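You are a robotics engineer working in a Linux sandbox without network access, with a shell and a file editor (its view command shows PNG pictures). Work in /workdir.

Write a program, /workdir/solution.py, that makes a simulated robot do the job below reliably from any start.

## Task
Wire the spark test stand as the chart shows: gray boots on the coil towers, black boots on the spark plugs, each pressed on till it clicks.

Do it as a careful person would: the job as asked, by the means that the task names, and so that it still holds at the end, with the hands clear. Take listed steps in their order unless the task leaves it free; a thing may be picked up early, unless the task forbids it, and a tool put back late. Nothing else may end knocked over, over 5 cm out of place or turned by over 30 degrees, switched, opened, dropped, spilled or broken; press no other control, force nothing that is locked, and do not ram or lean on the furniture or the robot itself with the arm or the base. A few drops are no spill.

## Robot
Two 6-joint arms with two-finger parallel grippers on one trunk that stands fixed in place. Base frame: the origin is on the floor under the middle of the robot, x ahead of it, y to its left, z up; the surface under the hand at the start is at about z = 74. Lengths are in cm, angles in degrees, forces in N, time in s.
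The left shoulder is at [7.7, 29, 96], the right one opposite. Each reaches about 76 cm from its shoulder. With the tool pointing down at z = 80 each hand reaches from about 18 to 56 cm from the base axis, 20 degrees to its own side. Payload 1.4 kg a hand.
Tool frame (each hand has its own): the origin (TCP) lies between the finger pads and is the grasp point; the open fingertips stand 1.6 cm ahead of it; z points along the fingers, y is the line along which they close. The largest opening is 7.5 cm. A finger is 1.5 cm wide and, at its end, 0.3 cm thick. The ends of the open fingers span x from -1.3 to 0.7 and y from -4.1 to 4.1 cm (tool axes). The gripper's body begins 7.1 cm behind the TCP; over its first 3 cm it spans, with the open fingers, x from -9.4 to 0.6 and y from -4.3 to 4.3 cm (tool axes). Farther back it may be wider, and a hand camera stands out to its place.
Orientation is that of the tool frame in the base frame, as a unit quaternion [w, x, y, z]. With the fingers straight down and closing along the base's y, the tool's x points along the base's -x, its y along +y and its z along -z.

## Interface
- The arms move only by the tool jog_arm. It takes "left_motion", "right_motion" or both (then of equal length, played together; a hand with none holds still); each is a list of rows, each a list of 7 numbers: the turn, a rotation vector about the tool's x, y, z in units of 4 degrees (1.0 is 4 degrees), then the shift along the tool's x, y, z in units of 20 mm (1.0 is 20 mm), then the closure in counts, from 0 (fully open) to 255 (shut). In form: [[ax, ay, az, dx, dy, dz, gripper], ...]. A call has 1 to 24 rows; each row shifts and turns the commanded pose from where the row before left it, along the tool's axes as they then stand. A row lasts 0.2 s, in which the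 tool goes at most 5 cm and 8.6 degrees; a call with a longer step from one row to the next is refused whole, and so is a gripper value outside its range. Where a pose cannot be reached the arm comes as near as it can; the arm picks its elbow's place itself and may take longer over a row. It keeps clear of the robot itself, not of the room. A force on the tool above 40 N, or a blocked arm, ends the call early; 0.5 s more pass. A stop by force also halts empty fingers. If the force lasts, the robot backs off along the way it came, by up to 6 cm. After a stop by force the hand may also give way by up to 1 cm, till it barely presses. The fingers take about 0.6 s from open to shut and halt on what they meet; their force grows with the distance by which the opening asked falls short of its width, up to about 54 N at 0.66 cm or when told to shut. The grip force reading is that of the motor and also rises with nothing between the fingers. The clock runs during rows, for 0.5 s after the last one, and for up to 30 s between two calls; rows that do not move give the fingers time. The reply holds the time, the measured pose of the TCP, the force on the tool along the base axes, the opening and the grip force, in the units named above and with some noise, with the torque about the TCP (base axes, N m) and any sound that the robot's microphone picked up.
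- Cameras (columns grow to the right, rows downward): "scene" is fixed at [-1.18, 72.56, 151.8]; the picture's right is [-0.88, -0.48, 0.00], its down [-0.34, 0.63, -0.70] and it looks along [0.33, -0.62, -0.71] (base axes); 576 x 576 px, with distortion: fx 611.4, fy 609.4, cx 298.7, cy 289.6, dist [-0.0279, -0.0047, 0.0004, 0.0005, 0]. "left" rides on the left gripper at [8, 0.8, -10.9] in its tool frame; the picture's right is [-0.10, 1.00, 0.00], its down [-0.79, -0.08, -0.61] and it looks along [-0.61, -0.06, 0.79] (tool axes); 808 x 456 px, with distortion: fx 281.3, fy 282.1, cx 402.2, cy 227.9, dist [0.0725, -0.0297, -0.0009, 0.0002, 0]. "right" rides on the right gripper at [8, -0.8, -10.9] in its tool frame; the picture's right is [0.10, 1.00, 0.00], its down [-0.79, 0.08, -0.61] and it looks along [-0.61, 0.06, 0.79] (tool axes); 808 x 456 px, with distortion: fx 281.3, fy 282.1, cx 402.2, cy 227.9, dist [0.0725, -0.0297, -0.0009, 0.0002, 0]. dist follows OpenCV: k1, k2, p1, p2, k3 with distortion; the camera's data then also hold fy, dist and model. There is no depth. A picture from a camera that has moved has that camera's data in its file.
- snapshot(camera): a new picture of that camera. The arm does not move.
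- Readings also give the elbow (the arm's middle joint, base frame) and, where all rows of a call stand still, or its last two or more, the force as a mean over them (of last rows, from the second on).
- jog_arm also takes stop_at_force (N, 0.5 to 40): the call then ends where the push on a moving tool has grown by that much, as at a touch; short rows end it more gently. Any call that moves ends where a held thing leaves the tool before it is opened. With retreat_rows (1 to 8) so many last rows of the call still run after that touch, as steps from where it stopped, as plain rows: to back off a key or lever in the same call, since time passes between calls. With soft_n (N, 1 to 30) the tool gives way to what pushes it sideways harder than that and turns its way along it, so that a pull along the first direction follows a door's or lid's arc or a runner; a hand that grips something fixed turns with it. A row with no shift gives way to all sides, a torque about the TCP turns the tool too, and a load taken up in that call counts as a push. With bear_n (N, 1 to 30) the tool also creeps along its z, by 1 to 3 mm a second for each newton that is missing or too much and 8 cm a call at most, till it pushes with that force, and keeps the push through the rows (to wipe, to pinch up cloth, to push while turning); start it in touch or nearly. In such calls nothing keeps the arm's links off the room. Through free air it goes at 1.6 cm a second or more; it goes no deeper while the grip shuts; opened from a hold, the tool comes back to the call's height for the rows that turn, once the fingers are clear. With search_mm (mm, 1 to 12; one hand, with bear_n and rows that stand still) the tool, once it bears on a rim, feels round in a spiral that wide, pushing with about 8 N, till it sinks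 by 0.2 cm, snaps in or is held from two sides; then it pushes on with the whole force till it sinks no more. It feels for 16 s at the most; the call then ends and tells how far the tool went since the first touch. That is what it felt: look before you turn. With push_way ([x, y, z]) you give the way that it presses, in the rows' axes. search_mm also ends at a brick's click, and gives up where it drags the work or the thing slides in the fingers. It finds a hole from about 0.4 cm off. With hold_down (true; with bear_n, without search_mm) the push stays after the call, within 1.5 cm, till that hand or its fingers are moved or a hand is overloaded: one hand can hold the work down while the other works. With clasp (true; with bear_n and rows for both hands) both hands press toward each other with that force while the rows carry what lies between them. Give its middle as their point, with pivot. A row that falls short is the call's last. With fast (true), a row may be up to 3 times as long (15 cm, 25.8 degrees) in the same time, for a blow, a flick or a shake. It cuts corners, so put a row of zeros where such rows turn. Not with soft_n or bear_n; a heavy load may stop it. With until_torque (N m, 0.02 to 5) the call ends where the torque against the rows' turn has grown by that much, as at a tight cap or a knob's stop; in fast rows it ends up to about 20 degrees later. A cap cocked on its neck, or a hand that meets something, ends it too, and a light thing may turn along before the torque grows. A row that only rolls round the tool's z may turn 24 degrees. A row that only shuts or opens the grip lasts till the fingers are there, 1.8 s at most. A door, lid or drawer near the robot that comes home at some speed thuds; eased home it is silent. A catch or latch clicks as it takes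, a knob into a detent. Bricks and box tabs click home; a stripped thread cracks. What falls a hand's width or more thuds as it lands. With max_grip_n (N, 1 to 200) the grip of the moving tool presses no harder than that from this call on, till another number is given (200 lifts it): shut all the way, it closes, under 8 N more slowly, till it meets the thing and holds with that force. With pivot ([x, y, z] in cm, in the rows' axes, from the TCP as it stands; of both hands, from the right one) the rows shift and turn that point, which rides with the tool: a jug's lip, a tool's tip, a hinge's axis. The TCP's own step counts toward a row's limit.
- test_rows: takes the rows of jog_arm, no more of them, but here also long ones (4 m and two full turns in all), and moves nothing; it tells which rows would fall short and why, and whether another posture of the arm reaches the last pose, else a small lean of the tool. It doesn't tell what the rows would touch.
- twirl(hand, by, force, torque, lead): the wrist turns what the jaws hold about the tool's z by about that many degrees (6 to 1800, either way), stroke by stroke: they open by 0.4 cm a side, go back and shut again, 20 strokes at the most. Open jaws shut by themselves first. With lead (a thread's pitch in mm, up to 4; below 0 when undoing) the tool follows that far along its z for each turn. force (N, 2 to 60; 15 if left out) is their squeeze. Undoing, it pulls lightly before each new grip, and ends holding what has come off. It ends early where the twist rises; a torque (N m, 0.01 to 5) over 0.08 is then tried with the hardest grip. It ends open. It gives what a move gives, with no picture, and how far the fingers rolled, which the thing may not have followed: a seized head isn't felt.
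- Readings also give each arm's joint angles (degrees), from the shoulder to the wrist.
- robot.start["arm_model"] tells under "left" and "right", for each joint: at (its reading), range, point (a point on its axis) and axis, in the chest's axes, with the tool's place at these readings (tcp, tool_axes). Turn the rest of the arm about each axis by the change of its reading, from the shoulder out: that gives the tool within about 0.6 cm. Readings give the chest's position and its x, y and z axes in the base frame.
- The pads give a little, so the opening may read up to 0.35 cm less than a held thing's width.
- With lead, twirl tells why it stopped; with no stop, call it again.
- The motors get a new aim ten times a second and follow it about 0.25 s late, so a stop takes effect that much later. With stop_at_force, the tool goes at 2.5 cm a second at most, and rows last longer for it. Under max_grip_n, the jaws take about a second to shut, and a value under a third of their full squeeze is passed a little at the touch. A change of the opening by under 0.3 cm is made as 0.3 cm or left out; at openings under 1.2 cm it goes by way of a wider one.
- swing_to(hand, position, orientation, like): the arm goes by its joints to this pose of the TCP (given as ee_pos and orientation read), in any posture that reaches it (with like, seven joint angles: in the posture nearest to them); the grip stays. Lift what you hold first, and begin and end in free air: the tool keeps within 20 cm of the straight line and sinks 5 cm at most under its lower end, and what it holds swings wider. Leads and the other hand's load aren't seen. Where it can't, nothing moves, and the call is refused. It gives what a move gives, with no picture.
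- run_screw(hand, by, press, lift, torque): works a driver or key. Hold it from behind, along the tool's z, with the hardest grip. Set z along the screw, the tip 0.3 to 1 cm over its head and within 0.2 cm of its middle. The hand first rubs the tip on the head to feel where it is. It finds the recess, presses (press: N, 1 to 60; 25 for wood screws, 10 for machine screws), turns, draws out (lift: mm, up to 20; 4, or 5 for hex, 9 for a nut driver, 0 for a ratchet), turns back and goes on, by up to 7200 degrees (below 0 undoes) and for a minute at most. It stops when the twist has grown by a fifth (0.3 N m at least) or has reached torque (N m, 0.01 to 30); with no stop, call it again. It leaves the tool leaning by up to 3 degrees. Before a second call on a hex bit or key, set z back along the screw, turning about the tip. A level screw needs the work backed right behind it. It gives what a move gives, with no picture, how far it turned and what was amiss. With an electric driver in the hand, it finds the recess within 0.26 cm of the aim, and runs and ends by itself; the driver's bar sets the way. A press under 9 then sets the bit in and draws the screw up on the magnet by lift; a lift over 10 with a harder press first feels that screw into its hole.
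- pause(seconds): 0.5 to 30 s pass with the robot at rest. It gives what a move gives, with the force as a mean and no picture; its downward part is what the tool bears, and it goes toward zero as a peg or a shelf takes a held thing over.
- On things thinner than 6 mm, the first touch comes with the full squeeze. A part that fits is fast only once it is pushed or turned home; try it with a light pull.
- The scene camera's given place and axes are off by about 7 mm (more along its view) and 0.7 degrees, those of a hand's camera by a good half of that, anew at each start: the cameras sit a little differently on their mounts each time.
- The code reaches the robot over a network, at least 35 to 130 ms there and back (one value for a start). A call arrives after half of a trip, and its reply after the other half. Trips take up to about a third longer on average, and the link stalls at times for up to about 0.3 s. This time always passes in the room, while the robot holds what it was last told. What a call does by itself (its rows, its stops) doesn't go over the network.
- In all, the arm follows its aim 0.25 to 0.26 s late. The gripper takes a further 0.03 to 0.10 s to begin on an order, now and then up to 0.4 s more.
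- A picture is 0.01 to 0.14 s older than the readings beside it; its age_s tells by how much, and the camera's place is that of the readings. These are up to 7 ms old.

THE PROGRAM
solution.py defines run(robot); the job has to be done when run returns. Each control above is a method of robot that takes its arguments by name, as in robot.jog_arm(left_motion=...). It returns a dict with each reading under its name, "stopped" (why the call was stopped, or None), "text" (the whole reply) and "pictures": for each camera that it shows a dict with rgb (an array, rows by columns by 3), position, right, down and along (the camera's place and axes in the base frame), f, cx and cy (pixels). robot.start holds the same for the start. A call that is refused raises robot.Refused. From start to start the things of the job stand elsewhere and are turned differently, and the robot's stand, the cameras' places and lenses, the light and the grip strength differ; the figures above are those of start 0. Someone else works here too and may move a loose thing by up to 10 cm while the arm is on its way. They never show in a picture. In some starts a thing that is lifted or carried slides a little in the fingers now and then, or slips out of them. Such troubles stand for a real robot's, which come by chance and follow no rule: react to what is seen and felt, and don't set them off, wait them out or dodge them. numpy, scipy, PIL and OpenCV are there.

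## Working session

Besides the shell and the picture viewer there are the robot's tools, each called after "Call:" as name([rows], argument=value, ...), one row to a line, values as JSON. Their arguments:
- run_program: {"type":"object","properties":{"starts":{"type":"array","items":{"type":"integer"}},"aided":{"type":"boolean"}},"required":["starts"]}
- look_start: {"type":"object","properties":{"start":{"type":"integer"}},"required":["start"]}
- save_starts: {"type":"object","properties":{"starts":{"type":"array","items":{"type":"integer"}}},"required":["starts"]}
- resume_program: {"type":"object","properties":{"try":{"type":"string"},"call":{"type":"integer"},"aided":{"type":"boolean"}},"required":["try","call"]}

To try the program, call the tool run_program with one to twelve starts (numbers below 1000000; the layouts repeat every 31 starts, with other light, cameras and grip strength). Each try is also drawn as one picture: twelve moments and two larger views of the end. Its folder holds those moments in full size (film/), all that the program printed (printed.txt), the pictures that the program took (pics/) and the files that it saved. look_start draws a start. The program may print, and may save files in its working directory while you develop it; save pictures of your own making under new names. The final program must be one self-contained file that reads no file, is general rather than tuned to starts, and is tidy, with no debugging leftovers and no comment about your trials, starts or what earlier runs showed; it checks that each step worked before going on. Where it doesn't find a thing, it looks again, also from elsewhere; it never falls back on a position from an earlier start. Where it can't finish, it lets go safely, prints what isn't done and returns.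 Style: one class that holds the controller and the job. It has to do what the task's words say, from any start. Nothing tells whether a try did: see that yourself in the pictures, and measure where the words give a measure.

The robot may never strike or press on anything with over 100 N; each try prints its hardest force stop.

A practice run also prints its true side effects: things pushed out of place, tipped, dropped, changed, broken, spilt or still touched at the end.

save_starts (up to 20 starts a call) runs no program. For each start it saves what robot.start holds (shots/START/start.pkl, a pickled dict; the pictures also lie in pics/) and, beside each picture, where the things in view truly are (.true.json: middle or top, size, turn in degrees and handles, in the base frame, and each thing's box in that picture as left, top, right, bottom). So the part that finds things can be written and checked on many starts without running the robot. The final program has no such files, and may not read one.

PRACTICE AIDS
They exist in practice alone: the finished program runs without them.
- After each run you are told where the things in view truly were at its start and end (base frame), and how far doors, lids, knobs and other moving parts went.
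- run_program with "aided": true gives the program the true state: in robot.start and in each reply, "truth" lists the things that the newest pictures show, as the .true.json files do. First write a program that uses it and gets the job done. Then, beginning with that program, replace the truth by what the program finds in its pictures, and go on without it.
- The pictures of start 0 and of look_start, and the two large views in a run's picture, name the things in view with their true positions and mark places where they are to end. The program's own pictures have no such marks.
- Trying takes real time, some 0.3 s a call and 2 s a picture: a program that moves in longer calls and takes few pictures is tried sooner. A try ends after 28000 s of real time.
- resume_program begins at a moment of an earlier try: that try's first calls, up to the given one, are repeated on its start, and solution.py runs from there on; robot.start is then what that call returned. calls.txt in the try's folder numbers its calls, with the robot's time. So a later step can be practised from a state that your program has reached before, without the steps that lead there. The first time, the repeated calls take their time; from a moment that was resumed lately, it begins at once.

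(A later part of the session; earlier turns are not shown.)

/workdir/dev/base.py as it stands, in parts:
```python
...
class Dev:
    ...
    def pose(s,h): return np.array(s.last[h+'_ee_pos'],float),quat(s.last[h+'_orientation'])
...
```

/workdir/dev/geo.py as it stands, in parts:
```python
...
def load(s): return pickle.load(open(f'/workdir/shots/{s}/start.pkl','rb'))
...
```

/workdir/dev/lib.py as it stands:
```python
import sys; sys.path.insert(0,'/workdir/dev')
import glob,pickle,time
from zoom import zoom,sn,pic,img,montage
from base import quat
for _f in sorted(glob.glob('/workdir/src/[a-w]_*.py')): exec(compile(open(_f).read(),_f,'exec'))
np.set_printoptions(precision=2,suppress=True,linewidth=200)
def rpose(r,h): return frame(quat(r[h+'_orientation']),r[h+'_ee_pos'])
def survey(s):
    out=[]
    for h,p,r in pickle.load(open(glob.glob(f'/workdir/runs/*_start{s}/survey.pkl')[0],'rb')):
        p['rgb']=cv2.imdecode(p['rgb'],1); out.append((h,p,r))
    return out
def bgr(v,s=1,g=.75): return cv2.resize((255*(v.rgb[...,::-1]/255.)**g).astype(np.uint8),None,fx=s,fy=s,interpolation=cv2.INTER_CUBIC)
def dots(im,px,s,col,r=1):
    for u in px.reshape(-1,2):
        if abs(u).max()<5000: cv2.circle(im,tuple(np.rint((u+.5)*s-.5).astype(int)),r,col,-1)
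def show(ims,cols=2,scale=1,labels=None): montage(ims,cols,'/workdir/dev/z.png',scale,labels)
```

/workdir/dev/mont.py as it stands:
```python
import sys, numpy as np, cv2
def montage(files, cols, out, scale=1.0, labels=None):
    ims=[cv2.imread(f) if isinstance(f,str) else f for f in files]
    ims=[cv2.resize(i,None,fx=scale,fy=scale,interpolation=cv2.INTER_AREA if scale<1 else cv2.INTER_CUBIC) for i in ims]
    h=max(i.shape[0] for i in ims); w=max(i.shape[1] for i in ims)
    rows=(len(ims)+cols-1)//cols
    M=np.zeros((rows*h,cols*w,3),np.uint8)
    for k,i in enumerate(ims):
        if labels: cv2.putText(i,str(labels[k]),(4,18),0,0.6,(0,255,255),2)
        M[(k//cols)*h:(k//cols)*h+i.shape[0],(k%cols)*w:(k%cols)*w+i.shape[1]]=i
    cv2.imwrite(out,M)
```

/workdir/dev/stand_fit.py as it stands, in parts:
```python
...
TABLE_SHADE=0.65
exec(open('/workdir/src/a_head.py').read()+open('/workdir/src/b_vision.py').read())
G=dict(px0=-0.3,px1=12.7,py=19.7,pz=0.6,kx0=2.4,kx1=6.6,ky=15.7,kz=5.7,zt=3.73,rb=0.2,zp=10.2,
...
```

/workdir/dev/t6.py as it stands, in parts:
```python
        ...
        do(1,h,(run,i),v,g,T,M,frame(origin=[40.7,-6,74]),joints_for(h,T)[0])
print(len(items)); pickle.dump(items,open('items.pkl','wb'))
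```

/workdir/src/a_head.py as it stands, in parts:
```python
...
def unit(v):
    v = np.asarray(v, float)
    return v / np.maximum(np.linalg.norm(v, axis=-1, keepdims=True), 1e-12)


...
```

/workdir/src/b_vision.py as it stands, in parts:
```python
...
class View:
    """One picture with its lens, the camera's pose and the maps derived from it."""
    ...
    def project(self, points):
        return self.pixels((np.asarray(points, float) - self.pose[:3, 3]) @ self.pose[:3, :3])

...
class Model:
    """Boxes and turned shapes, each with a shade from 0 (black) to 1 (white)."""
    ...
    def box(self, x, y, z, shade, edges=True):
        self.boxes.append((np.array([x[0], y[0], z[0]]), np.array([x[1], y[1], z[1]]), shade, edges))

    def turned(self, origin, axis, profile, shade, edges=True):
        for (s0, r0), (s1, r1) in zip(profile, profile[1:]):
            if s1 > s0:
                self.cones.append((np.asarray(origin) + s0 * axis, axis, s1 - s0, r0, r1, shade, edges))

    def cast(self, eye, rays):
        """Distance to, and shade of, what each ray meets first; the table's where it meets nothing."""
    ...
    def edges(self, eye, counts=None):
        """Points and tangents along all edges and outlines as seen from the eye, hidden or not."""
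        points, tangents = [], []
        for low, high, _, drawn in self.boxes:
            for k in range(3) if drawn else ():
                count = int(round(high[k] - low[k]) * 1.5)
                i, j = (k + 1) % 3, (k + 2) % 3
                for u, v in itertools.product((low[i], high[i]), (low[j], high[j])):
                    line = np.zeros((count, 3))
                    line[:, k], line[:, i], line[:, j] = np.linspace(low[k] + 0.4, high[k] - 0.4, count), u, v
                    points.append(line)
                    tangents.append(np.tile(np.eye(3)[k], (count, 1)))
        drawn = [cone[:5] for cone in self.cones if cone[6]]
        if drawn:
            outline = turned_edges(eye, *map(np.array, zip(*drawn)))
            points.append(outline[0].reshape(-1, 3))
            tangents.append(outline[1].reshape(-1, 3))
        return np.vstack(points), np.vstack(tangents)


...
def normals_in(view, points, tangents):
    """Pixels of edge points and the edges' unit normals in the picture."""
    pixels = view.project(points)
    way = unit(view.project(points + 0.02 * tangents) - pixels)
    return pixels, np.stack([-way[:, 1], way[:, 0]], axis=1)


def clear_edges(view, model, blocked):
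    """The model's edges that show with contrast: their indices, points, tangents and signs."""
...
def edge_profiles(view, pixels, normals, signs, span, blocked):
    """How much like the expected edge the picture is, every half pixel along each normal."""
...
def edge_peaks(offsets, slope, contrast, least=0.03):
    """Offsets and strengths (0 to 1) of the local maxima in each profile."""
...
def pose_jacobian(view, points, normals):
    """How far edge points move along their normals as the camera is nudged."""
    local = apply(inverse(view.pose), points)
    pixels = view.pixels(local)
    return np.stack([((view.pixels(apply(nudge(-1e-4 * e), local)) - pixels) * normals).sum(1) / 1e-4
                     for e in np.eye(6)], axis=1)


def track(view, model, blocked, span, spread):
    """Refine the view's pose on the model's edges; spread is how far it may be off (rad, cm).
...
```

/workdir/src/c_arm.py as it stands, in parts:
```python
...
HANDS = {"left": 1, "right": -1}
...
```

```bash
cd /workdir; cat dev/zoom.py dev/t2.py dev/t4.py dev/e5.py dev/e6.py; cat shots/1/pics/000_scene.true.json | head -c 3500; ls shots/1 shots/1/pics; ls runs/004_start1 runs/005_start1 runs/008_start1 runs/009_start1 runs/010_start1
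```

```text
import sys,glob
sys.path.insert(0,'/workdir/dev')
from view import *
def zoom(im,x0,y0,x1,y1,s,gamma=1.0,grid=20):
    c=im[y0:y1,x0:x1]
    c=(255*(c/255.)**gamma).astype(np.uint8)
    c=cv2.resize(c,None,fx=s,fy=s,interpolation=cv2.INTER_CUBIC)
    if grid:
        for x in range((x0//grid+1)*grid,x1,grid):
            X=int((x-x0+.5)*s); cv2.line(c,(X,0),(X,8),(0,255,255),1); cv2.putText(c,str(x),(X-12,20),0,0.35,(0,255,255),1)
        for y in range((y0//grid+1)*grid,y1,grid):
            Y=int((y-y0+.5)*s); cv2.line(c,(0,Y),(8,Y),(0,255,255),1); cv2.putText(c,str(y),(10,Y+4),0,0.35,(0,255,255),1)
    return c
def sn(run,i): return glob.glob(f'/workdir/runs/{run}*/snap{i:03d}*')[0]
import sys
from zoom import *
run=sys.argv[1]; ids=[int(a) for a in sys.argv[2].split(',')]
box=[int(a) for a in sys.argv[3].split(',')] if len(sys.argv)>3 else [260,110,540,330]
montage([zoom(img(sn(run,i)),*box,float(sys.argv[4]) if len(sys.argv)>4 else 2,.7,0) for i in ids],3,'/workdir/dev/z.png',1,ids)
from lib import *
import geo
ims=[];lab=[]
for s in range(int(sys.argv[1]),int(sys.argv[2])):
    d=geo.load(s)
    xs,ys=np.meshgrid(np.arange(80,12,-1/5.),np.arange(62,-62,-1/5.),indexing='ij'); P=np.dstack([xs,ys,74.5+0*xs])
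    v=View(d['pictures']['scene']); u=v.project(P); out=v.sample(v.colour,u); out[v.flagged(v.hidden,u)]=0
    im=np.ascontiguousarray(out[...,::-1].astype(np.uint8))
    for x in range(20,80,10): cv2.putText(im,str(x),(2,int((80-x)*5)+4),0,.4,(0,255,255),1)
    for y in range(-60,61,20): cv2.putText(im,str(y),(int((62-y)*5)-8,335),0,.4,(0,255,255),1)
    ims.append(im);lab.append(s)
montage(ims,3,'/workdir/dev/z.png',1,lab)
K=np.array([400,600,600,24,15,10.])
def pressed(h,T,point,F):
    q=joints_for(h,T)[0]; _,A,P=chain(h,q)
    return chain(h,q+(np.cross(A,point-P)/100)@F/K)[0]
def run(robot):
    d=Dev(robot)
    R=tool(0,30); d.cmd['left']=(np.array([37.5,7.6,78.7]),R); d.grip['left']=255
    d.move('left',[38.8,8.15,78.7],R,still=2); d.snap('left')
    for x,f in [(39.4,0),(39.9,2),(40.4,4),(40.8,6),(41.1,8),(41.3,11),(41.4,14),(41.5,17),(41.6,20),(41.6,24),(41.6,28)]:
        T=frame(R,[x,8.15,78.7]); C=pressed('left',T,T[:3,3]+[1,0,-1],X*f)
        d.move('left',C[:3,3],C[:3,:3],still=2)
        print('   ',x,f,'rot err',np.round(np.degrees(turn_of(d.pose('left')[1]@R.T)),1),d.last['left_mean force'])
        if f in (6,14): d.snap('left')
        if 'click' in d.last['text'] or d.last['stopped']: break
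    print(d.last['text'])
    d.snap('left')
    p=d.pose('left')[0]
    d.move('left',p,R,still=2)
    d.shut('left',150); d.snap('left')
    d.move('left',p+[-3,0,5],R,still=2); d.snap('left')
def run(robot):
    d=Dev(robot); d.grip['left']=150
    R=tool(23,30); B=np.array([38.9,16.9,74.9])
    d.move('left',B+[-2,-1,9],R,still=2); d.snap('left')
    d.move('left',B+[-1,-0.5,4],R,still=2); d.snap('left')
    d.move('left',B+[0,0,1.0],R,step=1,still=2); d.snap('left')
    d.shut('left',255,max_grip_n=20); d.snap('left')
    d.move('left',B+[-4,0,6],R,still=2); d.snap('left')
    d.shut('left',255,n=3,max_grip_n=200); d.snap('left')
    R=tool(0,30)
    d.move('left',[36,10,87],R,still=2); d.snap('left')
    d.move('left',[38,0.2,86],R,still=2); d.snap('left'); d.snap('right'); d.snap('scene')
    d.move('left',[43,0.2,85.3],R,still=2); d.snap('left'); d.snap('right')
{"time_s": 0.0, "things": [{"name": "red ignition lead", "centre": [38.1, 23.1, 74.5], "corners": [[40.3, 30.0, 74.4], [37.8, 29.8, 74.4], [34.8, 15.6, 75.0], [39.2, 15.0, 74.9]], "top_z": 75.1, "box": [235, 426, 314, 529]}, {"name": "gray boot", "centre": [34.6, 13.7, 75.0], "size": [2.1, 2.0, 4.2], "yaw": 18.0, "tilt": 90, "foot_top_z": [74.0, 76.1], "box": [309, 411, 330, 440]}, {"name": "black boot", "centre": [38.9, 12.6, 74.9], "size": [1.8, 1.7, 5.2], "yaw": 98.0, "tilt": 90, "foot_top_z": [74.0, 75.8], "box": [280, 398, 304, 430]}, {"name": "red ignition lead", "centre": [38.6, -36.0, 74.5], "corners": [[41.9, -41.7, 74.4], [37.6, -27.6, 74.9], [33.8, -29.7, 75.0], [39.1, -43.2, 74.3]], "top_z": 75.1, "box": [352, 211, 367, 254]}, {"name": "gray boot", "centre": [32.9, -28.1, 75.0], "size": [2.1, 2.0, 4.2], "yaw": 51.0, "tilt": 90, "foot_top_z": [74.0, 76.1], "box": [379, 256, 390, 269]}, {"name":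 "black boot", "centre": [36.5, -25.5, 74.9], "size": [1.8, 1.7, 5.2], "yaw": 58.0, "tilt": 90, "foot_top_z": [74.0, 75.8], "box": [357, 253, 371, 275]}, {"name": "red ignition lead", "centre": [47.1, 30.9, 74.5], "corners": [[49.8, 37.6, 74.4], [47.3, 37.6, 74.4], [43.3, 23.5, 75.0], [47.6, 22.6, 74.9]], "top_z": 75.1, "box": [139, 455, 237, 565]}, {"name": "gray boot", "centre": [42.9, 21.7, 75.0], "size": [2.1, 2.0, 4.2], "yaw": 14.0, "tilt": 90, "foot_top_z": [74.0, 76.1], "box": [231, 441, 257, 472]}, {"name": "black boot", "centre": [47.2, 20.3, 74.9], "size": [1.8, 1.7, 5.2], "yaw": 95.0, "tilt": 90, "foot_top_z": [74.0, 75.8], "box": [204, 425, 233, 460]}, {"name": "red ignition lead", "centre": [46.8, -44.2, 74.5], "corners": [[50.3, -49.7, 74.4], [46.7, -36.0, 74.9], [42.5, -37.2, 75.0], [46.7, -51.2, 74.4]], "top_z": 75.1, "box": [320, 186, 347, 222]}, {"name": "gray boot", "centre": [41.9, -35.4, 75.0], "size": [2.1, 2.0, 4.2], "yaw": -168.0, "tilt": 90, "foot_top_z": [74.0, 76.1], "box": [342, 228, 353, 238]}, {"name": "black boot", "centre": [46.0, -33.7, 74.9], "size": [1.8, 1.7, 5.2], "yaw": 35.0, "tilt": 90, "foot_top_z": [74.0, 75.8], "box": [321, 222, 330, 242]}, {"name": "red ignition lead", "centre": [63.7, 14.8, 75.0], "corners": [[67.2, 19.9, 74.7], [62.8, 20.9, 75.5], [59.7, 8.4, 75.0], [63.7, 6.3, 74.7]], "top_z": 75.8, "box": [89, 349, 173, 422]}, {"name": "gray boot", "centre": [58.9, 6.7, 75.1], "size": [2.1, 2.0, 4.2], "yaw": 1.0, "tilt": 93, "foot_top_z": [73.8, 76.3], "box": [169, 344, 195, 367]}, {"name": "black boot", "centre": [62.6, 4.2, 74.9], "size": [1.8, 1.7, 5.2], "yaw": 17.0, "tilt": 95, "foot_top_z": [73.8, 76.1], "box": [152, 329, 183, 353]}, {"name": "red ignition lead", "centre": [59.1, -28.8, 74.5], "corners": [[61.3, -20.3,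 74.9], [57.3, -22.0, 75.0], [55.8, -35.2, 74.4], [58.4, -35.9, 74.3]], "top_z": 75.1, "box": [227, 218, 262, 254]}]}shots/1:
pics
start.pkl

shots/1/pics:
000_left.json
000_left.png
000_left.true.json
000_right.json
000_right.png
000_right.true.json
000_scene.json
000_scene.png
000_scene.true.json
runs/004_start1:
calls.txt
film
film.png
pics
printed.txt
snap000_left.pkl
snap001_left.pkl
snap002_left.pkl
snap003_left.pkl
snap004_left.pkl
snap005_left.pkl
snap006_left.pkl
snap007_left.pkl
snap008_left.pkl
snap009_left.pkl
snap010_left.pkl
snap011_left.pkl
snap012_scene.pkl
snap013_right.pkl
snap014_right.pkl
snap015_right.pkl
snap016_right.pkl
snap017_right.pkl
snap018_right.pkl
snap019_right.pkl
snap020_right.pkl
solution.py

runs/005_start1:
calls.txt
film
film.png
pics
printed.txt
snap000_left.pkl
snap001_left.pkl
snap002_left.pkl
snap003_left.pkl
snap004_right.pkl
snap005_scene.pkl
snap006_left.pkl
snap007_right.pkl
snap008_scene.pkl
snap009_left.pkl
snap010_right.pkl
snap011_scene.pkl
snap012_left.pkl
snap013_right.pkl
snap014_scene.pkl
snap015_left.pkl
snap016_right.pkl
snap017_scene.pkl
snap018_left.pkl
snap019_right.pkl
snap020_scene.pkl
snap021_left.pkl
snap022_right.pkl
solution.py

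runs/008_start1:
calls.txt
film
film.png
pics
printed.txt
snap000_left.pkl
snap001_left.pkl
snap002_left.pkl
snap003_left.pkl
snap004_left.pkl
snap005_left.pkl
solution.py

runs/009_start1:
calls.txt
film
film.png
pics
printed.txt
snap000_left.pkl
snap001_left.pkl
snap002_left.pkl
snap003_left.pkl
snap004_left.pkl
snap005_left.pkl
snap006_left.pkl
snap007_left.pkl
snap008_right.pkl
snap009_scene.pkl
snap010_left.pkl
snap011_right.pkl
solution.py

runs/010_start1:
calls.txt
film
film.png
pics
printed.txt
snap000_left.pkl
snap001_left.pkl
snap002_left.pkl
snap003_left.pkl
snap004_left.pkl
snap005_left.pkl
snap006_right.pkl
snap007_scene.pkl
solution.py
```

View /workdir/start0/pics/000_scene.png

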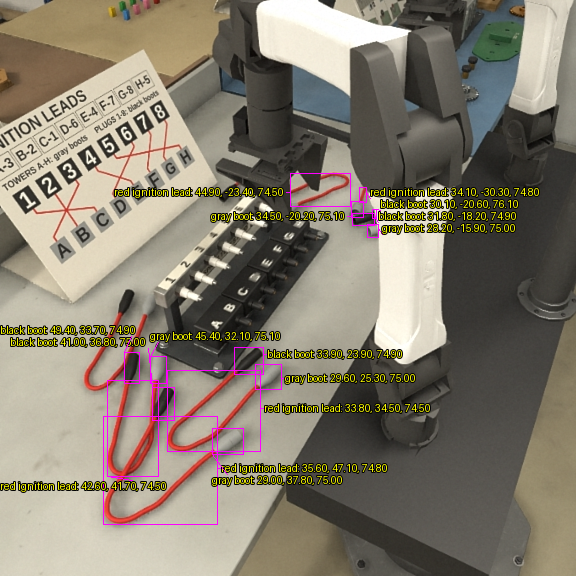

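```bash
cd /workdir/dev; cat > t7.py <<'E'
from lib import *
S=survey(int(sys.argv[1])); h=sys.argv[2]
ims=[bgr(View(p)) for hh,p,r in S if hh==h]
show(ims,2,1)
E
python t7.py 0 left; cat view.py geo.py
```

```text
import sys,glob,pickle
sys.path.insert(0,'/workdir/dev')
from mont import *
def pic(f):
    r=pickle.load(open(f,'rb')); return list(r['pictures'].values())[0]
def img(f): return cv2.cvtColor(pic(f)['rgb'],cv2.COLOR_RGB2BGR)
if __name__=='__main__':
    run=glob.glob(f'/workdir/runs/{sys.argv[1]}*')[0]
    ids=[int(a) for a in sys.argv[2].split(',')]
    fs=[glob.glob(f'{run}/snap{i:03d}*')[0] for i in ids]
    montage([img(f) for f in fs],int(sys.argv[3]) if len(sys.argv)>3 else 2,'/workdir/dev/z.png',float(sys.argv[4]) if len(sys.argv)>4 else 1,ids)
import numpy as np, cv2, pickle, json
from scipy.spatial.transform import Rotation as Rot
def load(s): return pickle.load(open(f'/workdir/shots/{s}/start.pkl','rb'))
def K(p): return np.array([[p['f'],0,p['cx']],[0,p.get('fy',p['f']),p['cy']],[0,0,1.]])
def RT(p):
    R=np.array([p['right'],p['down'],p['along']],float).T
    u,_,vt=np.linalg.svd(R); return u@vt,np.array(p['position'],float)
def rays(p,px):
    n=cv2.undistortPointsIter(np.array(px,float).reshape(-1,1,2),K(p),np.array(p.get('dist',np.zeros(5)),float),None,None,(3,50,1e-9)).reshape(-1,2)
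    R,t=RT(p); return np.c_[n,np.ones(len(n))]@R.T
def onz(p,px,z):
    d=rays(p,px); t=np.array(p['position'],float)
    return t+d*((z-t[2])/d[:,2])[:,None]
def proj(p,X):
    R,t=RT(p); Xc=(np.array(X,float).reshape(-1,3)-t)@R
    return cv2.projectPoints(Xc,np.zeros(3),np.zeros(3),K(p),np.array(p.get('dist',np.zeros(5)),float))[0].reshape(-1,2)
```

View /workdir/dev/z.png

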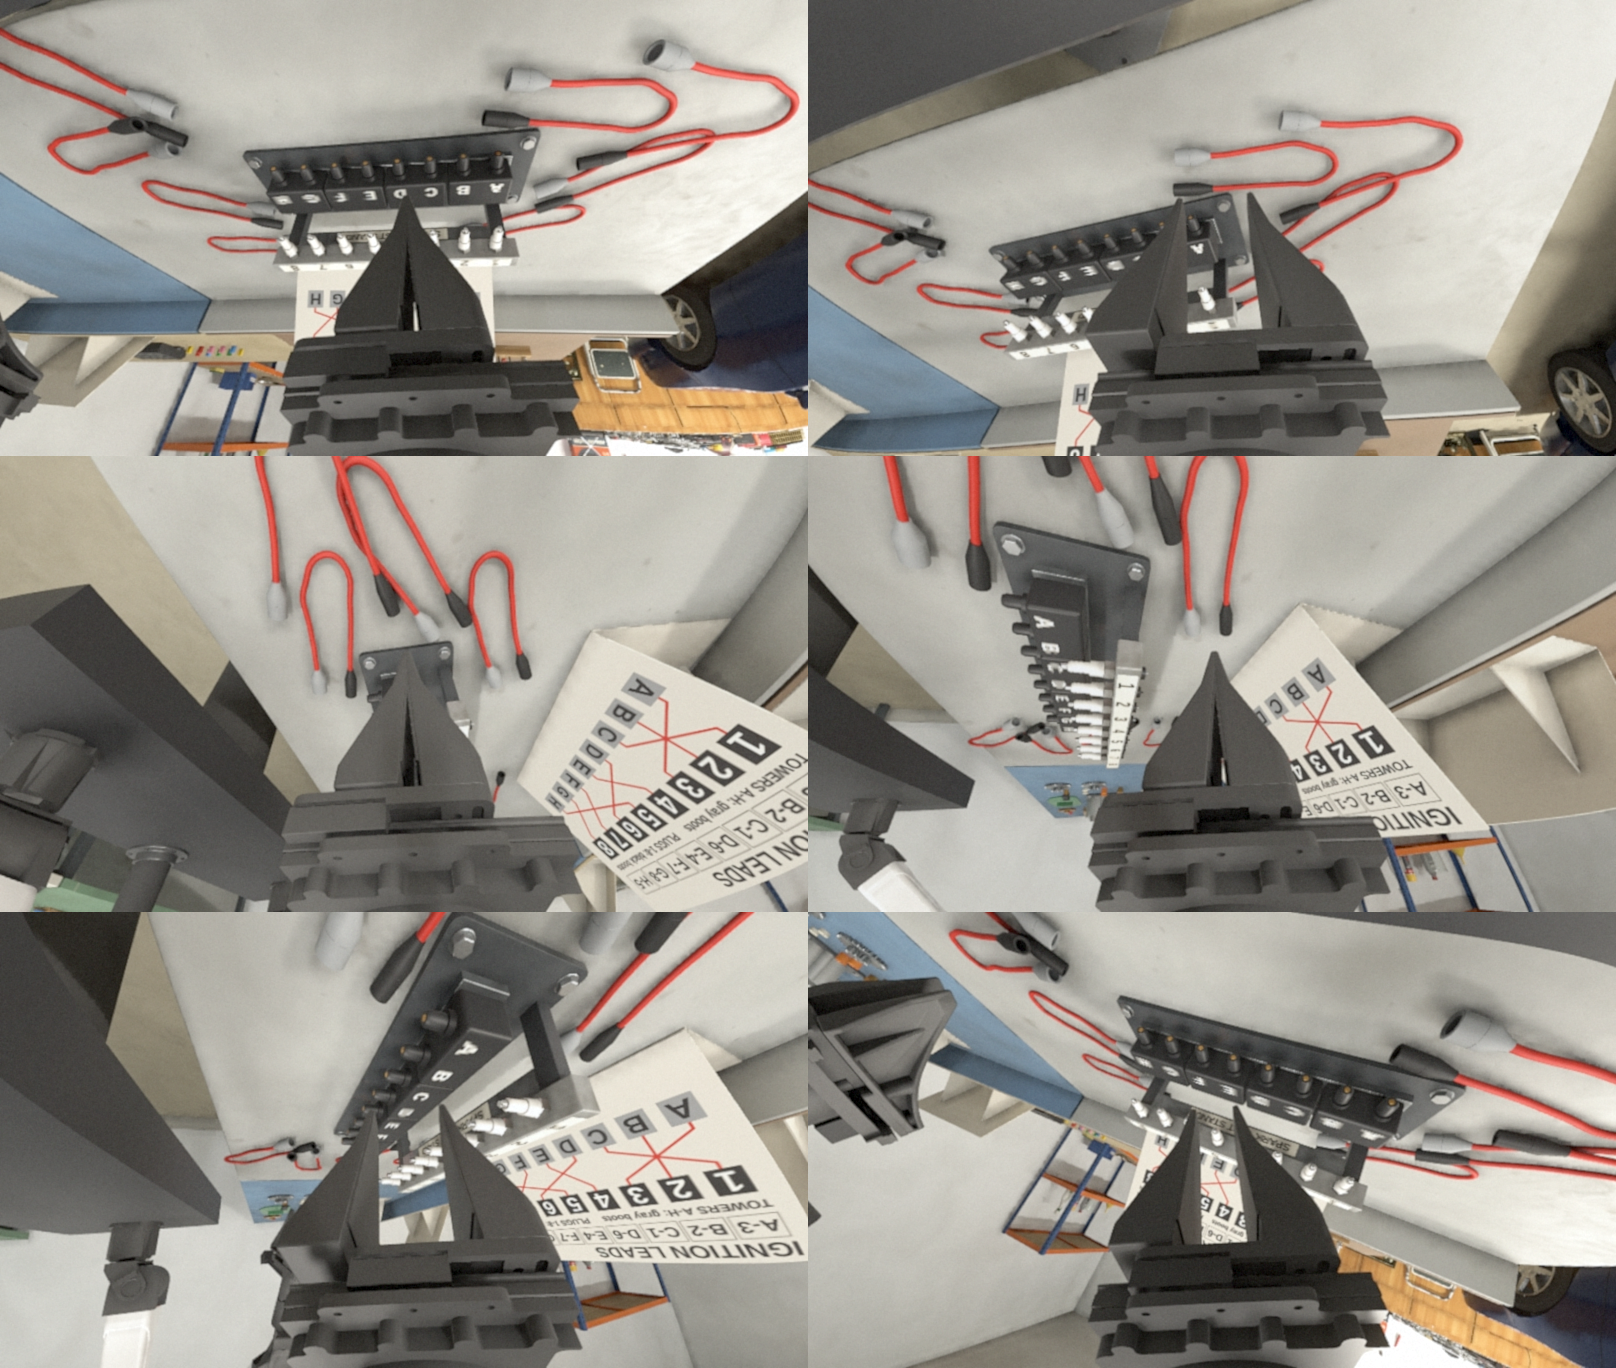

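```bash
cd /workdir/dev; cat > t8.py <<'E'
import json,glob,numpy as np
for s in range(0,31):
    L={}
    for f in glob.glob(f'/workdir/shots/{s}/pics/*.true.json'):
        for t in json.load(open(f))['things']:
            if 'lead' in t['name']:
                c=np.array(t['corners'])[:,:2]; e=np.linalg.norm(c-np.roll(c,1,0),axis=1)
                L[tuple(t['centre'])]=(round(e.max()),round(np.sort(e)[1]))
    print(s,[(int(k[0]),int(k[1]),v[0]) for k,v in sorted(L.items(),key=lambda a:(a[0][1]>0,a[0][0]))])
E
python t8.py
```

```text
0 [(23, -25, 15), (34, -30, 15), (44, -23, 15), (33, 34, 15), (35, 47, 15), (42, 41, 15)]
1 [(38, -36, 15), (46, -44, 15), (59, -28, 16), (38, 23, 15), (47, 30, 15), (63, 14, 14)]
2 [(36, -25, 15), (48, -32, 15), (56, -21, 13), (33, 26, 15), (36, 38, 15), (56, 39, 15)]
3 [(32, -48, 15), (41, -43, 14), (51, -39, 15), (22, 21, 15), (26, 12, 15), (54, 17, 15)]
4 [(22, -34, 14), (28, -44, 15), (50, -35, 15), (28, 28, 15), (36, 25, 15), (44, 23, 15)]
5 [(33, -31, 15), (41, -36, 15), (48, -35, 15), (32, 19, 15), (34, 27, 15), (59, 24, 14)]
6 [(38, -30, 15), (46, -41, 15), (60, -33, 15), (26, 24, 15), (43, 32, 15), (53, 27, 15)]
7 [(37, -23, 15), (42, -36, 15), (60, -28, 15), (39, 27, 14), (39, 38, 15), (48, 33, 15)]
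8 [(34, -33, 15), (40, -40, 15), (55, -29, 15), (25, 23, 15), (40, 31, 15), (54, 19, 15)]
9 [(37, -30, 15), (40, -23, 15), (55, -28, 15), (33, 27, 15), (50, 38, 15), (61, 33, 15)]
10 [(32, -34, 15), (35, -23, 15), (53, -24, 15), (29, 29, 15), (39, 41, 15), (53, 28, 15)]
11 [(32, -3, 15), (45, -3, 14), (22, 54, 15), (39, 63, 15), (49, 63, 15), (55, 0, 15)]
12 [(27, -29, 15), (37, -35, 15), (51, -28, 15), (32, 26, 15), (38, 38, 15), (64, 25, 15)]
13 [(26, -30, 15), (33, -26, 15), (48, -14, 15), (21, 33, 15), (36, 42, 15), (50, 45, 15)]
14 [(31, -13, 15), (39, -29, 15), (47, -25, 15), (29, 33, 15), (32, 42, 15), (54, 33, 15)]
15 [(29, -28, 15), (35, -37, 15), (63, -30, 15), (22, 22, 15), (36, 29, 15), (57, 20, 15)]
16 [(24, -31, 15), (25, -18, 13), (44, -22, 15), (27, 46, 15), (37, 41, 15), (46, 35, 16)]
17 [(30, -14, 15), (32, -22, 15), (59, -20, 15), (33, 48, 15), (37, 32, 15), (51, 45, 15)]
18 [(32, -32, 15), (46, -35, 15), (48, -34, 14), (26, 37, 15), (34, 24, 15), (52, 35, 15)]
19 [(23, -34, 14), (32, -46, 15), (58, -36, 15), (25, 24, 15), (38, 22, 15), (56, 11, 16)]
20 [(27, -19, 15), (39, -36, 15), (47, -34, 15), (34, 44, 15), (40, 39, 15), (47, 36, 15)]
21 [(29, -26, 15), (33, -15, 15), (43, -25, 15), (32, 44, 15), (36, 41, 15), (48, 44, 15)]
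22 [(29, -30, 15), (37, -41, 15), (50, -45, 14), (27, 16, 14), (30, 30, 15), (46, 23, 15)]
23 [(36, -29, 15), (38, -34, 15), (52, -34, 15), (33, 39, 15), (38, 28, 15), (57, 37, 15)]
24 [(28, -26, 15), (39, -27, 15), (47, -23, 15), (33, 36, 15), (41, 49, 15), (51, 43, 15)]
25 [(22, -30, 15), (30, -36, 15), (46, -27, 15), (27, 39, 15), (30, 32, 15), (48, 20, 12)]
26 [(26, -43, 15), (38, -44, 15), (50, -42, 15), (26, 30, 15), (32, 17, 15), (55, 21, 15)]
27 [(26, -38, 15), (41, -39, 15), (43, -39, 14), (21, 24, 15), (35, 30, 15), (57, 25, 16)]
28 [(29, -30, 15), (36, -36, 15), (50, -22, 15), (22, 35, 15), (31, 43, 15), (47, 30, 15)]
29 [(34, -29, 15), (40, -37, 15), (47, -37, 15), (22, 36, 15), (31, 24, 16), (45, 33, 15)]
30 [(30, -31, 15), (33, -40, 15), (57, -31, 14), (24, 30, 15), (34, 19, 15), (53, 30, 15)]
```

```bash
cd /workdir/dev; cat > t9.py <<'E'
from lib import *
S=survey(0)
v=[View(p) for hh,p,r in S if hh=='left']
a=bgr(v[3],3,.6)[50*3:330*3,150*3:400*3]; b=bgr(v[4],3,.6)[0:280*3,330*3:610*3]
c=bgr(v[5],3,.6)[70*3:320*3,280*3:700*3]
im=np.zeros((840+750,1590,3),np.uint8); im[:840,:750]=a; im[:840,750:]=b; im[840:,:1260]=c
cv2.imwrite('z.png',im)
E
python t9.py
```

```text
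(no output)
```

View /workdir/dev/z.png

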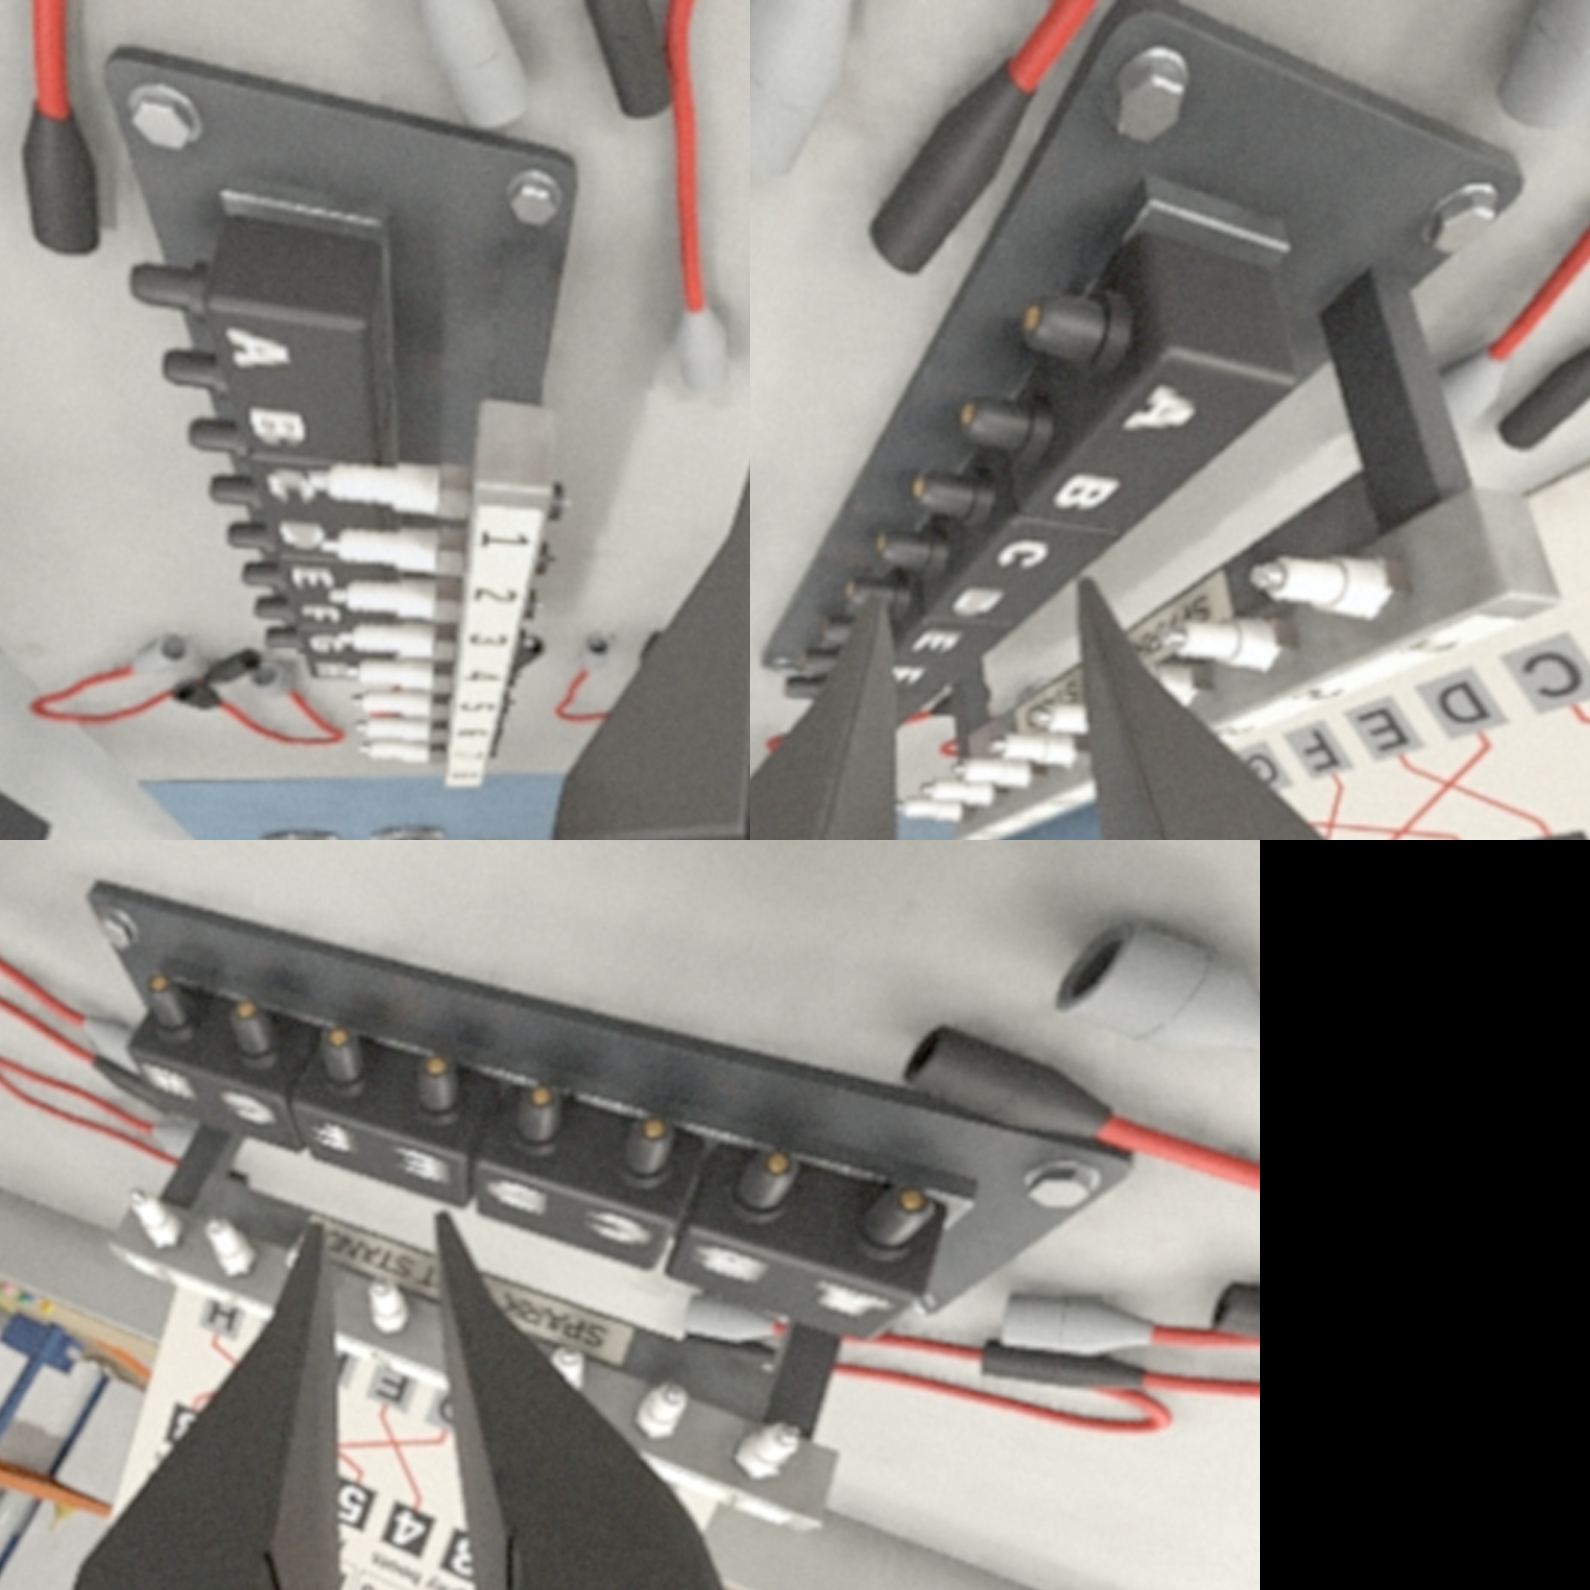

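```bash
cd /workdir/dev; python - <<'E'
import re
s=open('/workdir/src/b_vision.py').read()
s=s.replace("""                count = int(round(high[k] - low[k]) * 1.5)
""","""                count = int(1.5 * (high[k] - low[k] - 0.77)) if high[k] - low[k] > 1.5 else 0
""").replace("np.linspace(low[k] + 0.4, high[k] - 0.4, count)","np.linspace(low[k] + 0.6, high[k] - 0.6, count)")
open('/workdir/src/b_vision.py','w').write(s)
E
cat > ba1.py <<'E'
from lib import *
G=dict(px0=-0.3,px1=12.7,py=19.5,pz=0.6,kx0=2.4,kx1=6.6,ky=15.7,kz=5.7,zt=3.75,rb=0.2,zp=10.25,
 qx0=10.5,qx1=12.1,qy0=14.3,qy1=15.9,rx0=10.5,rx1=13,ry=16.6,rz0=8.8,rz1=11.6,sx0=10.8,sx1=12.8,sy=15.8,
 lx=12.1,lz0=6.5,lz1=8.5,ly=7.0,t0=6.2,t1=6.8,t2=8.4,t3=9.7,r0=0.3,r1=0.5,r2=0.65,tr=0.6,dy=0.)
def build(g):
    m=Model()
    m.box((g['px0'],g['px1']),(-g['py'],g['py']),(0,g['pz']),0.2)
    m.box((g['kx0'],g['kx1']),(-g['ky'],g['ky']),(0.6,g['kz']),0.15)
    m.box((g['rx0'],g['rx1']),(-g['ry'],g['ry']),(g['rz0'],g['rz1']),0.45)
    m.box((g['sx0'],g['sx1']),(-g['sy'],g['sy']),(g['rz1'],g['rz1']+.01),0.9)
    m.box((g['lx'],g['lx']+.3),(-14.3,14.3),(g['lz0'],8.8),0.2)
    m.box((g['lx']-.01,g['lx']),(-g['ly'],g['ly']),(g['lz0']+.02,g['lz1']),0.45)
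    for s in (1,-1):
        m.box((g['qx0'],g['qx1']),sorted((s*g['qy0'],s*g['qy1'])),(0.6,8.8),0.15)
        for x in (1.1,11.3): m.turned((x,s*18.25,0),Z,[(0.6,.8),(1.2,.7)],0.4,False)
    for i in range(8):
        y=14-4*i
        m.turned((0,y,g['zt']),X,[(0,.4),(.3,g['tr'])],0.15,False)
        m.turned((0,y,g['zt']),X,[(.3,g['tr']),(2.4,g['tr'])],0.15)
        m.turned((0,y,g['zt']),X,[(-.01,g['rb']),(0,g['rb'])],0.5)
        m.turned((0,y+g['dy'],g['zp']),X,[(g['t0'],g['r0']),(g['t1'],g['r0'])],0.7,False)
        m.turned((0,y+g['dy'],g['zp']),X,[(g['t1'],g['r1']),(g['t2'],g['r1']),(g['t2'],g['r2']),(g['t3'],g['r2'])],0.9)
        m.turned((0,y+g['dy'],g['zp']),X,[(g['t3'],.8),(10.5,.8)],0.7,False)
    return m
LENS={h:View(survey(0)[i][1]) for i,h in enumerate(HANDS)}
def lens(s,h):
    import geo
    return geo.load(s)['pictures'][h]
def load_items():
    items=pickle.load(open('/workdir/dev/items.pkl','rb')); cache={}
    for it in items:
        if (it['s'],it['h']) not in cache: cache[it['s'],it['h']]=lens(it['s'],it['h'])
        p=dict(cache[it['s'],it['h']]); p['rgb']=it['rgb']; v=View(p); v.pose=it['pose']; del v.colour,v.redness; it['v']=v
    return items
if __name__=='__main__':
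    items=load_items(); keys=list(G); g=dict(G)
    for rnd in range(6):
        m=build(g); ms=[build({**g,k:g[k]+1e-4}) for k in keys]
        H=np.eye(len(keys))/0.3**2; b=H@np.array([G[k]-g[k] for k in keys]); sh=[]; keep=[]; rms=[]
        for it in items:
            v=it['v']; r=track(v,m,it['bl'],4,(0.05,1.)); sh.append(r[0])
            idx,P,T,sg=clear_edges(v,m,it['bl']); px,n=normals_in(v,P,T)
            Jp=pose_jacobian(v,P,n); eye=v.pose[:3,3]; Jg=[]
            n0=len(m.edges(eye)[0])
            for mk in ms:
                Q=mk.edges(eye)[0]
                Jg.append(((v.project(Q[idx])-px)*n).sum(1)/1e-4 if len(Q)==n0 else np.zeros(len(idx)))
            Jg=np.array(Jg).T
            pl,st=edge_peaks(*edge_profiles(v,px,n,sg,5,it['bl']))
            w=[2.5,2,1.5,1,.8,.7][rnd]
            bel=st*np.exp(-.5*(pl/w)**2); tot=bel.sum(1); wt=tot/(tot+.15); aim=(bel*pl).sum(1)/np.maximum(tot,1e-9)
            W=wt/(w+.4)**2; rms.append(np.sqrt((wt*aim**2).sum()/wt.sum()))
            A=(Jp.T*W)@Jp+np.eye(6); B=(Jp.T*W)@Jg
            H+=(Jg.T*W)@Jg-B.T@np.linalg.solve(A,B); b+=(Jg.T*W)@aim-B.T@np.linalg.solve(A,(Jp.T*W)@aim)
        d=np.linalg.solve(H,b)
        for k,x in zip(keys,d): g[k]+=x
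        print(rnd,np.mean(sh),np.mean(rms),{k:round(float(g[k]),2) for k in keys})
    print(dict(zip(keys,np.sqrt(np.diag(np.linalg.inv(H))).round(3).tolist())))
    for it in items: it['pose']=it['v'].pose; del it['v']
    pickle.dump(items,open('items.pkl','wb')); pickle.dump(g,open('G.pkl','wb'))
E
time python ba1.py
```

```text
0 0.8138920322671067 0.8955479869083253 {'px0': -0.31, 'px1': 12.75, 'py': 19.52, 'pz': 0.55, 'kx0': 2.38, 'kx1': 6.69, 'ky': 15.72, 'kz': 5.61, 'zt': 3.79, 'rb': 0.25, 'zp': 10.33, 'qx0': 10.56, 'qx1': 12.16, 'qy0': 14.18, 'qy1': 15.9, 'rx0': 10.34, 'rx1': 12.77, 'ry': 16.97, 'rz0': 8.85, 'rz1': 11.68, 'sx0': 10.61, 'sx1': 12.64, 'sy': 16.03, 'lx': 12.18, 'lz0': 6.49, 'lz1': 8.25, 'ly': 7.01, 't0': 6.2, 't1': 6.68, 't2': 8.24, 't3': 9.61, 'r0': 0.3, 'r1': 0.46, 'r2': 0.61, 'tr': 0.57, 'dy': 0.02}
1 0.8388987123408881 0.7252076259368073 {'px0': -0.33, 'px1': 12.79, 'py': 19.53, 'pz': 0.51, 'kx0': 2.39, 'kx1': 6.72, 'ky': 15.73, 'kz': 5.56, 'zt': 3.77, 'rb': 0.26, 'zp': 10.34, 'qx0': 10.62, 'qx1': 12.18, 'qy0': 14.1, 'qy1': 15.92, 'rx0': 10.3, 'rx1': 12.63, 'ry': 17.16, 'rz0': 8.84, 'rz1': 11.7, 'sx0': 10.52, 'sx1': 12.57, 'sy': 16.06, 'lx': 12.23, 'lz0': 6.48, 'lz1': 8.17, 'ly': 7.02, 't0': 6.2, 't1': 6.59, 't2': 8.15, 't3': 9.7, 'r0': 0.3, 'r1': 0.45, 'r2': 0.58, 'tr': 0.58, 'dy': 0.03}
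2 0.8415070537483061 0.6220135661372793 {'px0': -0.33, 'px1': 12.81, 'py': 19.54, 'pz': 0.51, 'kx0': 2.41, 'kx1': 6.73, 'ky': 15.73, 'kz': 5.56, 'zt': 3.76, 'rb': 0.25, 'zp': 10.35, 'qx0': 10.66, 'qx1': 12.17, 'qy0': 14.07, 'qy1': 15.94, 'rx0': 10.3, 'rx1': 12.57, 'ry': 17.17, 'rz0': 8.83, 'rz1': 11.72, 'sx0': 10.48, 'sx1': 12.55, 'sy': 16.04, 'lx': 12.22, 'lz0': 6.53, 'lz1': 8.13, 'ly': 7.01, 't0': 6.2, 't1': 6.56, 't2': 8.1, 't3': 9.47, 'r0': 0.3, 'r1': 0.44, 'r2': 0.57, 'tr': 0.6, 'dy': 0.03}
3 0.8444317444068983 0.506512570907057 {'px0': -0.32, 'px1': 12.82, 'py': 19.53, 'pz': 0.53, 'kx0': 2.42, 'kx1': 6.72, 'ky': 15.74, 'kz': 5.56, 'zt': 3.76, 'rb': 0.25, 'zp': 10.35, 'qx0': 10.67, 'qx1': 12.17, 'qy0': 14.06, 'qy1': 15.95, 'rx0': 10.3, 'rx1': 12.55, 'ry': 17.16, 'rz0': 8.83, 'rz1': 11.76, 'sx0': 10.43, 'sx1': 12.55, 'sy': 16.04, 'lx': 12.22, 'lz0': 6.57, 'lz1': 8.15, 'ly': 7.02, 't0': 6.2, 't1': 6.54, 't2': 8.08, 't3': 9.7, 'r0': 0.3, 'r1': 0.45, 'r2': 0.57, 'tr': 0.61, 'dy': 0.02}
4 0.8465217858529465 0.448740606942855 {'px0': -0.32, 'px1': 12.82, 'py': 19.53, 'pz': 0.54, 'kx0': 2.43, 'kx1': 6.72, 'ky': 15.75, 'kz': 5.57, 'zt': 3.76, 'rb': 0.24, 'zp': 10.35, 'qx0': 10.67, 'qx1': 12.16, 'qy0': 14.05, 'qy1': 15.95, 'rx0': 10.31, 'rx1': 12.54, 'ry': 17.15, 'rz0': 8.81, 'rz1': 11.77, 'sx0': 10.41, 'sx1': 12.54, 'sy': 16.04, 'lx': 12.19, 'lz0': 6.59, 'lz1': 8.15, 'ly': 7.04, 't0': 6.2, 't1': 6.54, 't2': 8.08, 't3': 9.7, 'r0': 0.3, 'r1': 0.46, 'r2': 0.59, 'tr': 0.62, 'dy': 0.02}
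5 0.8496964086740586 0.4145967996708014 {'px0': -0.32, 'px1': 12.82, 'py': 19.52, 'pz': 0.55, 'kx0': 2.43, 'kx1': 6.71, 'ky': 15.75, 'kz': 5.57, 'zt': 3.76, 'rb': 0.24, 'zp': 10.34, 'qx0': 10.67, 'qx1': 12.16, 'qy0': 14.04, 'qy1': 15.96, 'rx0': 10.36, 'rx1': 12.54, 'ry': 17.12, 'rz0': 8.78, 'rz1': 11.77, 'sx0': 10.4, 'sx1': 12.53, 'sy': 16.04, 'lx': 12.17, 'lz0': 6.61, 'lz1': 8.14, 'ly': 7.07, 't0': 6.2, 't1': 6.54, 't2': 8.09, 't3': 9.7, 'r0': 0.3, 'r1': 0.47, 'r2': 0.61, 'tr': 0.62, 'dy': 0.01}
{'px0': 0.008, 'px1': 0.014, 'py': 0.008, 'pz': 0.016, 'kx0': 0.013, 'kx1': 0.015, 'ky': 0.014, 'kz': 0.012, 'zt': 0.008, 'rb': 0.001, 'zp': 0.011, 'qx0': 0.013, 'qx1': 0.014, 'qy0': 0.011, 'qy1': 0.01, 'rx0': 0.014, 'rx1': 0.013, 'ry': 0.049, 'rz0': 0.015, 'rz1': 0.013, 'sx0': 0.013, 'sx1': 0.012, 'sy': 0.014, 'lx': 0.033, 'lz0': 0.027, 'lz1': 0.022, 'ly': 0.035, 't0': 0.3, 't1': 0.011, 't2': 0.012, 't3': 0.3, 'r0': 0.3, 'r1': 0.003, 'r2': 0.003, 'tr': 0.007, 'dy': 0.004}
real	1m6.049s
user	2m0.233s
sys	0m0.606s
```

```bash
cd /workdir/dev; cat > t10.py <<'E'
from ba1 import *
g=pickle.load(open('G.pkl','rb')); g['ry']=17.0; g['t3']=9.6; m=build(g)
items=load_items()
def overlay(v,m,bl,s=3,crop=None):
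    im=bgr(v,s,.6); eye=v.pose[:3,3]; Q,_=m.edges(eye); Q=Q[m.cast(eye,unit(Q-eye))[0]>np.linalg.norm(Q-eye,axis=1)-.1]
    dots(im,v.project(Q),s,(255,128,0),1)
    _,P,T,sg=clear_edges(v,m,bl); dots(im,v.project(P),s,(0,255,0),2)
    return im[crop[1]*s:crop[3]*s,crop[0]*s:crop[2]*s]
print([(it['k'],it['h']) for it in items if it['s']==1])
sel=[it for it in items if it['s']==0 and it['h']=='left']
a=overlay(sel[3]['v'],m,sel[3]['bl'],crop=(150,50,400,330)); b=overlay(sel[4]['v'],m,sel[4]['bl'],crop=(330,0,610,280)); c=overlay(sel[5]['v'],m,sel[5]['bl'],crop=(280,70,700,320))
im=np.zeros((840+750,1590,3),np.uint8); im[:840,:750]=a; im[:840,750:]=b; im[840:,:1260]=c
cv2.imwrite('z.png',im)
E
python t10.py
```

```text
[(('004', 0), 'left'), (('004', 1), 'left'), (('004', 2), 'left'), (('004', 3), 'left'), (('004', 4), 'left'), (('004', 5), 'left'), (('004', 6), 'left'), (('004', 8), 'left'), (('004', 11), 'left'), (('004', 13), 'right'), (('004', 14), 'right'), (('004', 17), 'right'), (('005', 3), 'left'), (('005', 6), 'left'), (('005', 9), 'left'), (('005', 12), 'left'), (('005', 15), 'left'), (('005', 18), 'left'), (('005', 4), 'right'), (('008', 0), 'left'), (('009', 6), 'left'), (('009', 10), 'left'), (('010', 0), 'left'), (('010', 4), 'left'), (('010', 5), 'left')]Traceback (most recent call last):
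  File "/workdir/dev/t10.py", line 11, in <module>
    a=overlay(sel[3]['v'],m,sel[3]['bl'],crop=(150,50,400,330)); b=overlay(sel[4]['v'],m,sel[4]['bl'],crop=(330,0,610,280)); c=overlay(sel[5]['v'],m,sel[5]['bl'],crop=(280,70,700,320))
                                                                                                                                       ~~~^^^
IndexError: list index out of range
```

```bash
cd /workdir/dev; sed -i 's/^sel=.*/sel={it["k"]:it for it in items if it["s"]==0 and it["h"]=="left"}; print(list(sel)); from collections import Counter; print(Counter(it["k"] for it in items if it["s"]!=1))/' t10.py; python t10.py 2>&1 | tail -5
```

```text
[(('004', 0), 'left'), (('004', 1), 'left'), (('004', 2), 'left'), (('004', 3), 'left'), (('004', 4), 'left'), (('004', 5), 'left'), (('004', 6), 'left'), (('004', 8), 'left'), (('004', 11), 'left'), (('004', 13), 'right'), (('004', 14), 'right'), (('004', 17), 'right'), (('005', 3), 'left'), (('005', 6), 'left'), (('005', 9), 'left'), (('005', 12), 'left'), (('005', 15), 'left'), (('005', 18), 'left'), (('005', 4), 'right'), (('008', 0), 'left'), (('009', 6), 'left'), (('009', 10), 'left'), (('010', 0), 'left'), (('010', 4), 'left'), (('010', 5), 'left')]
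[0, 1, 3, 4, 5]
Counter({0: 16, 1: 16, 3: 15, 5: 15, 4: 14, 2: 3})
```

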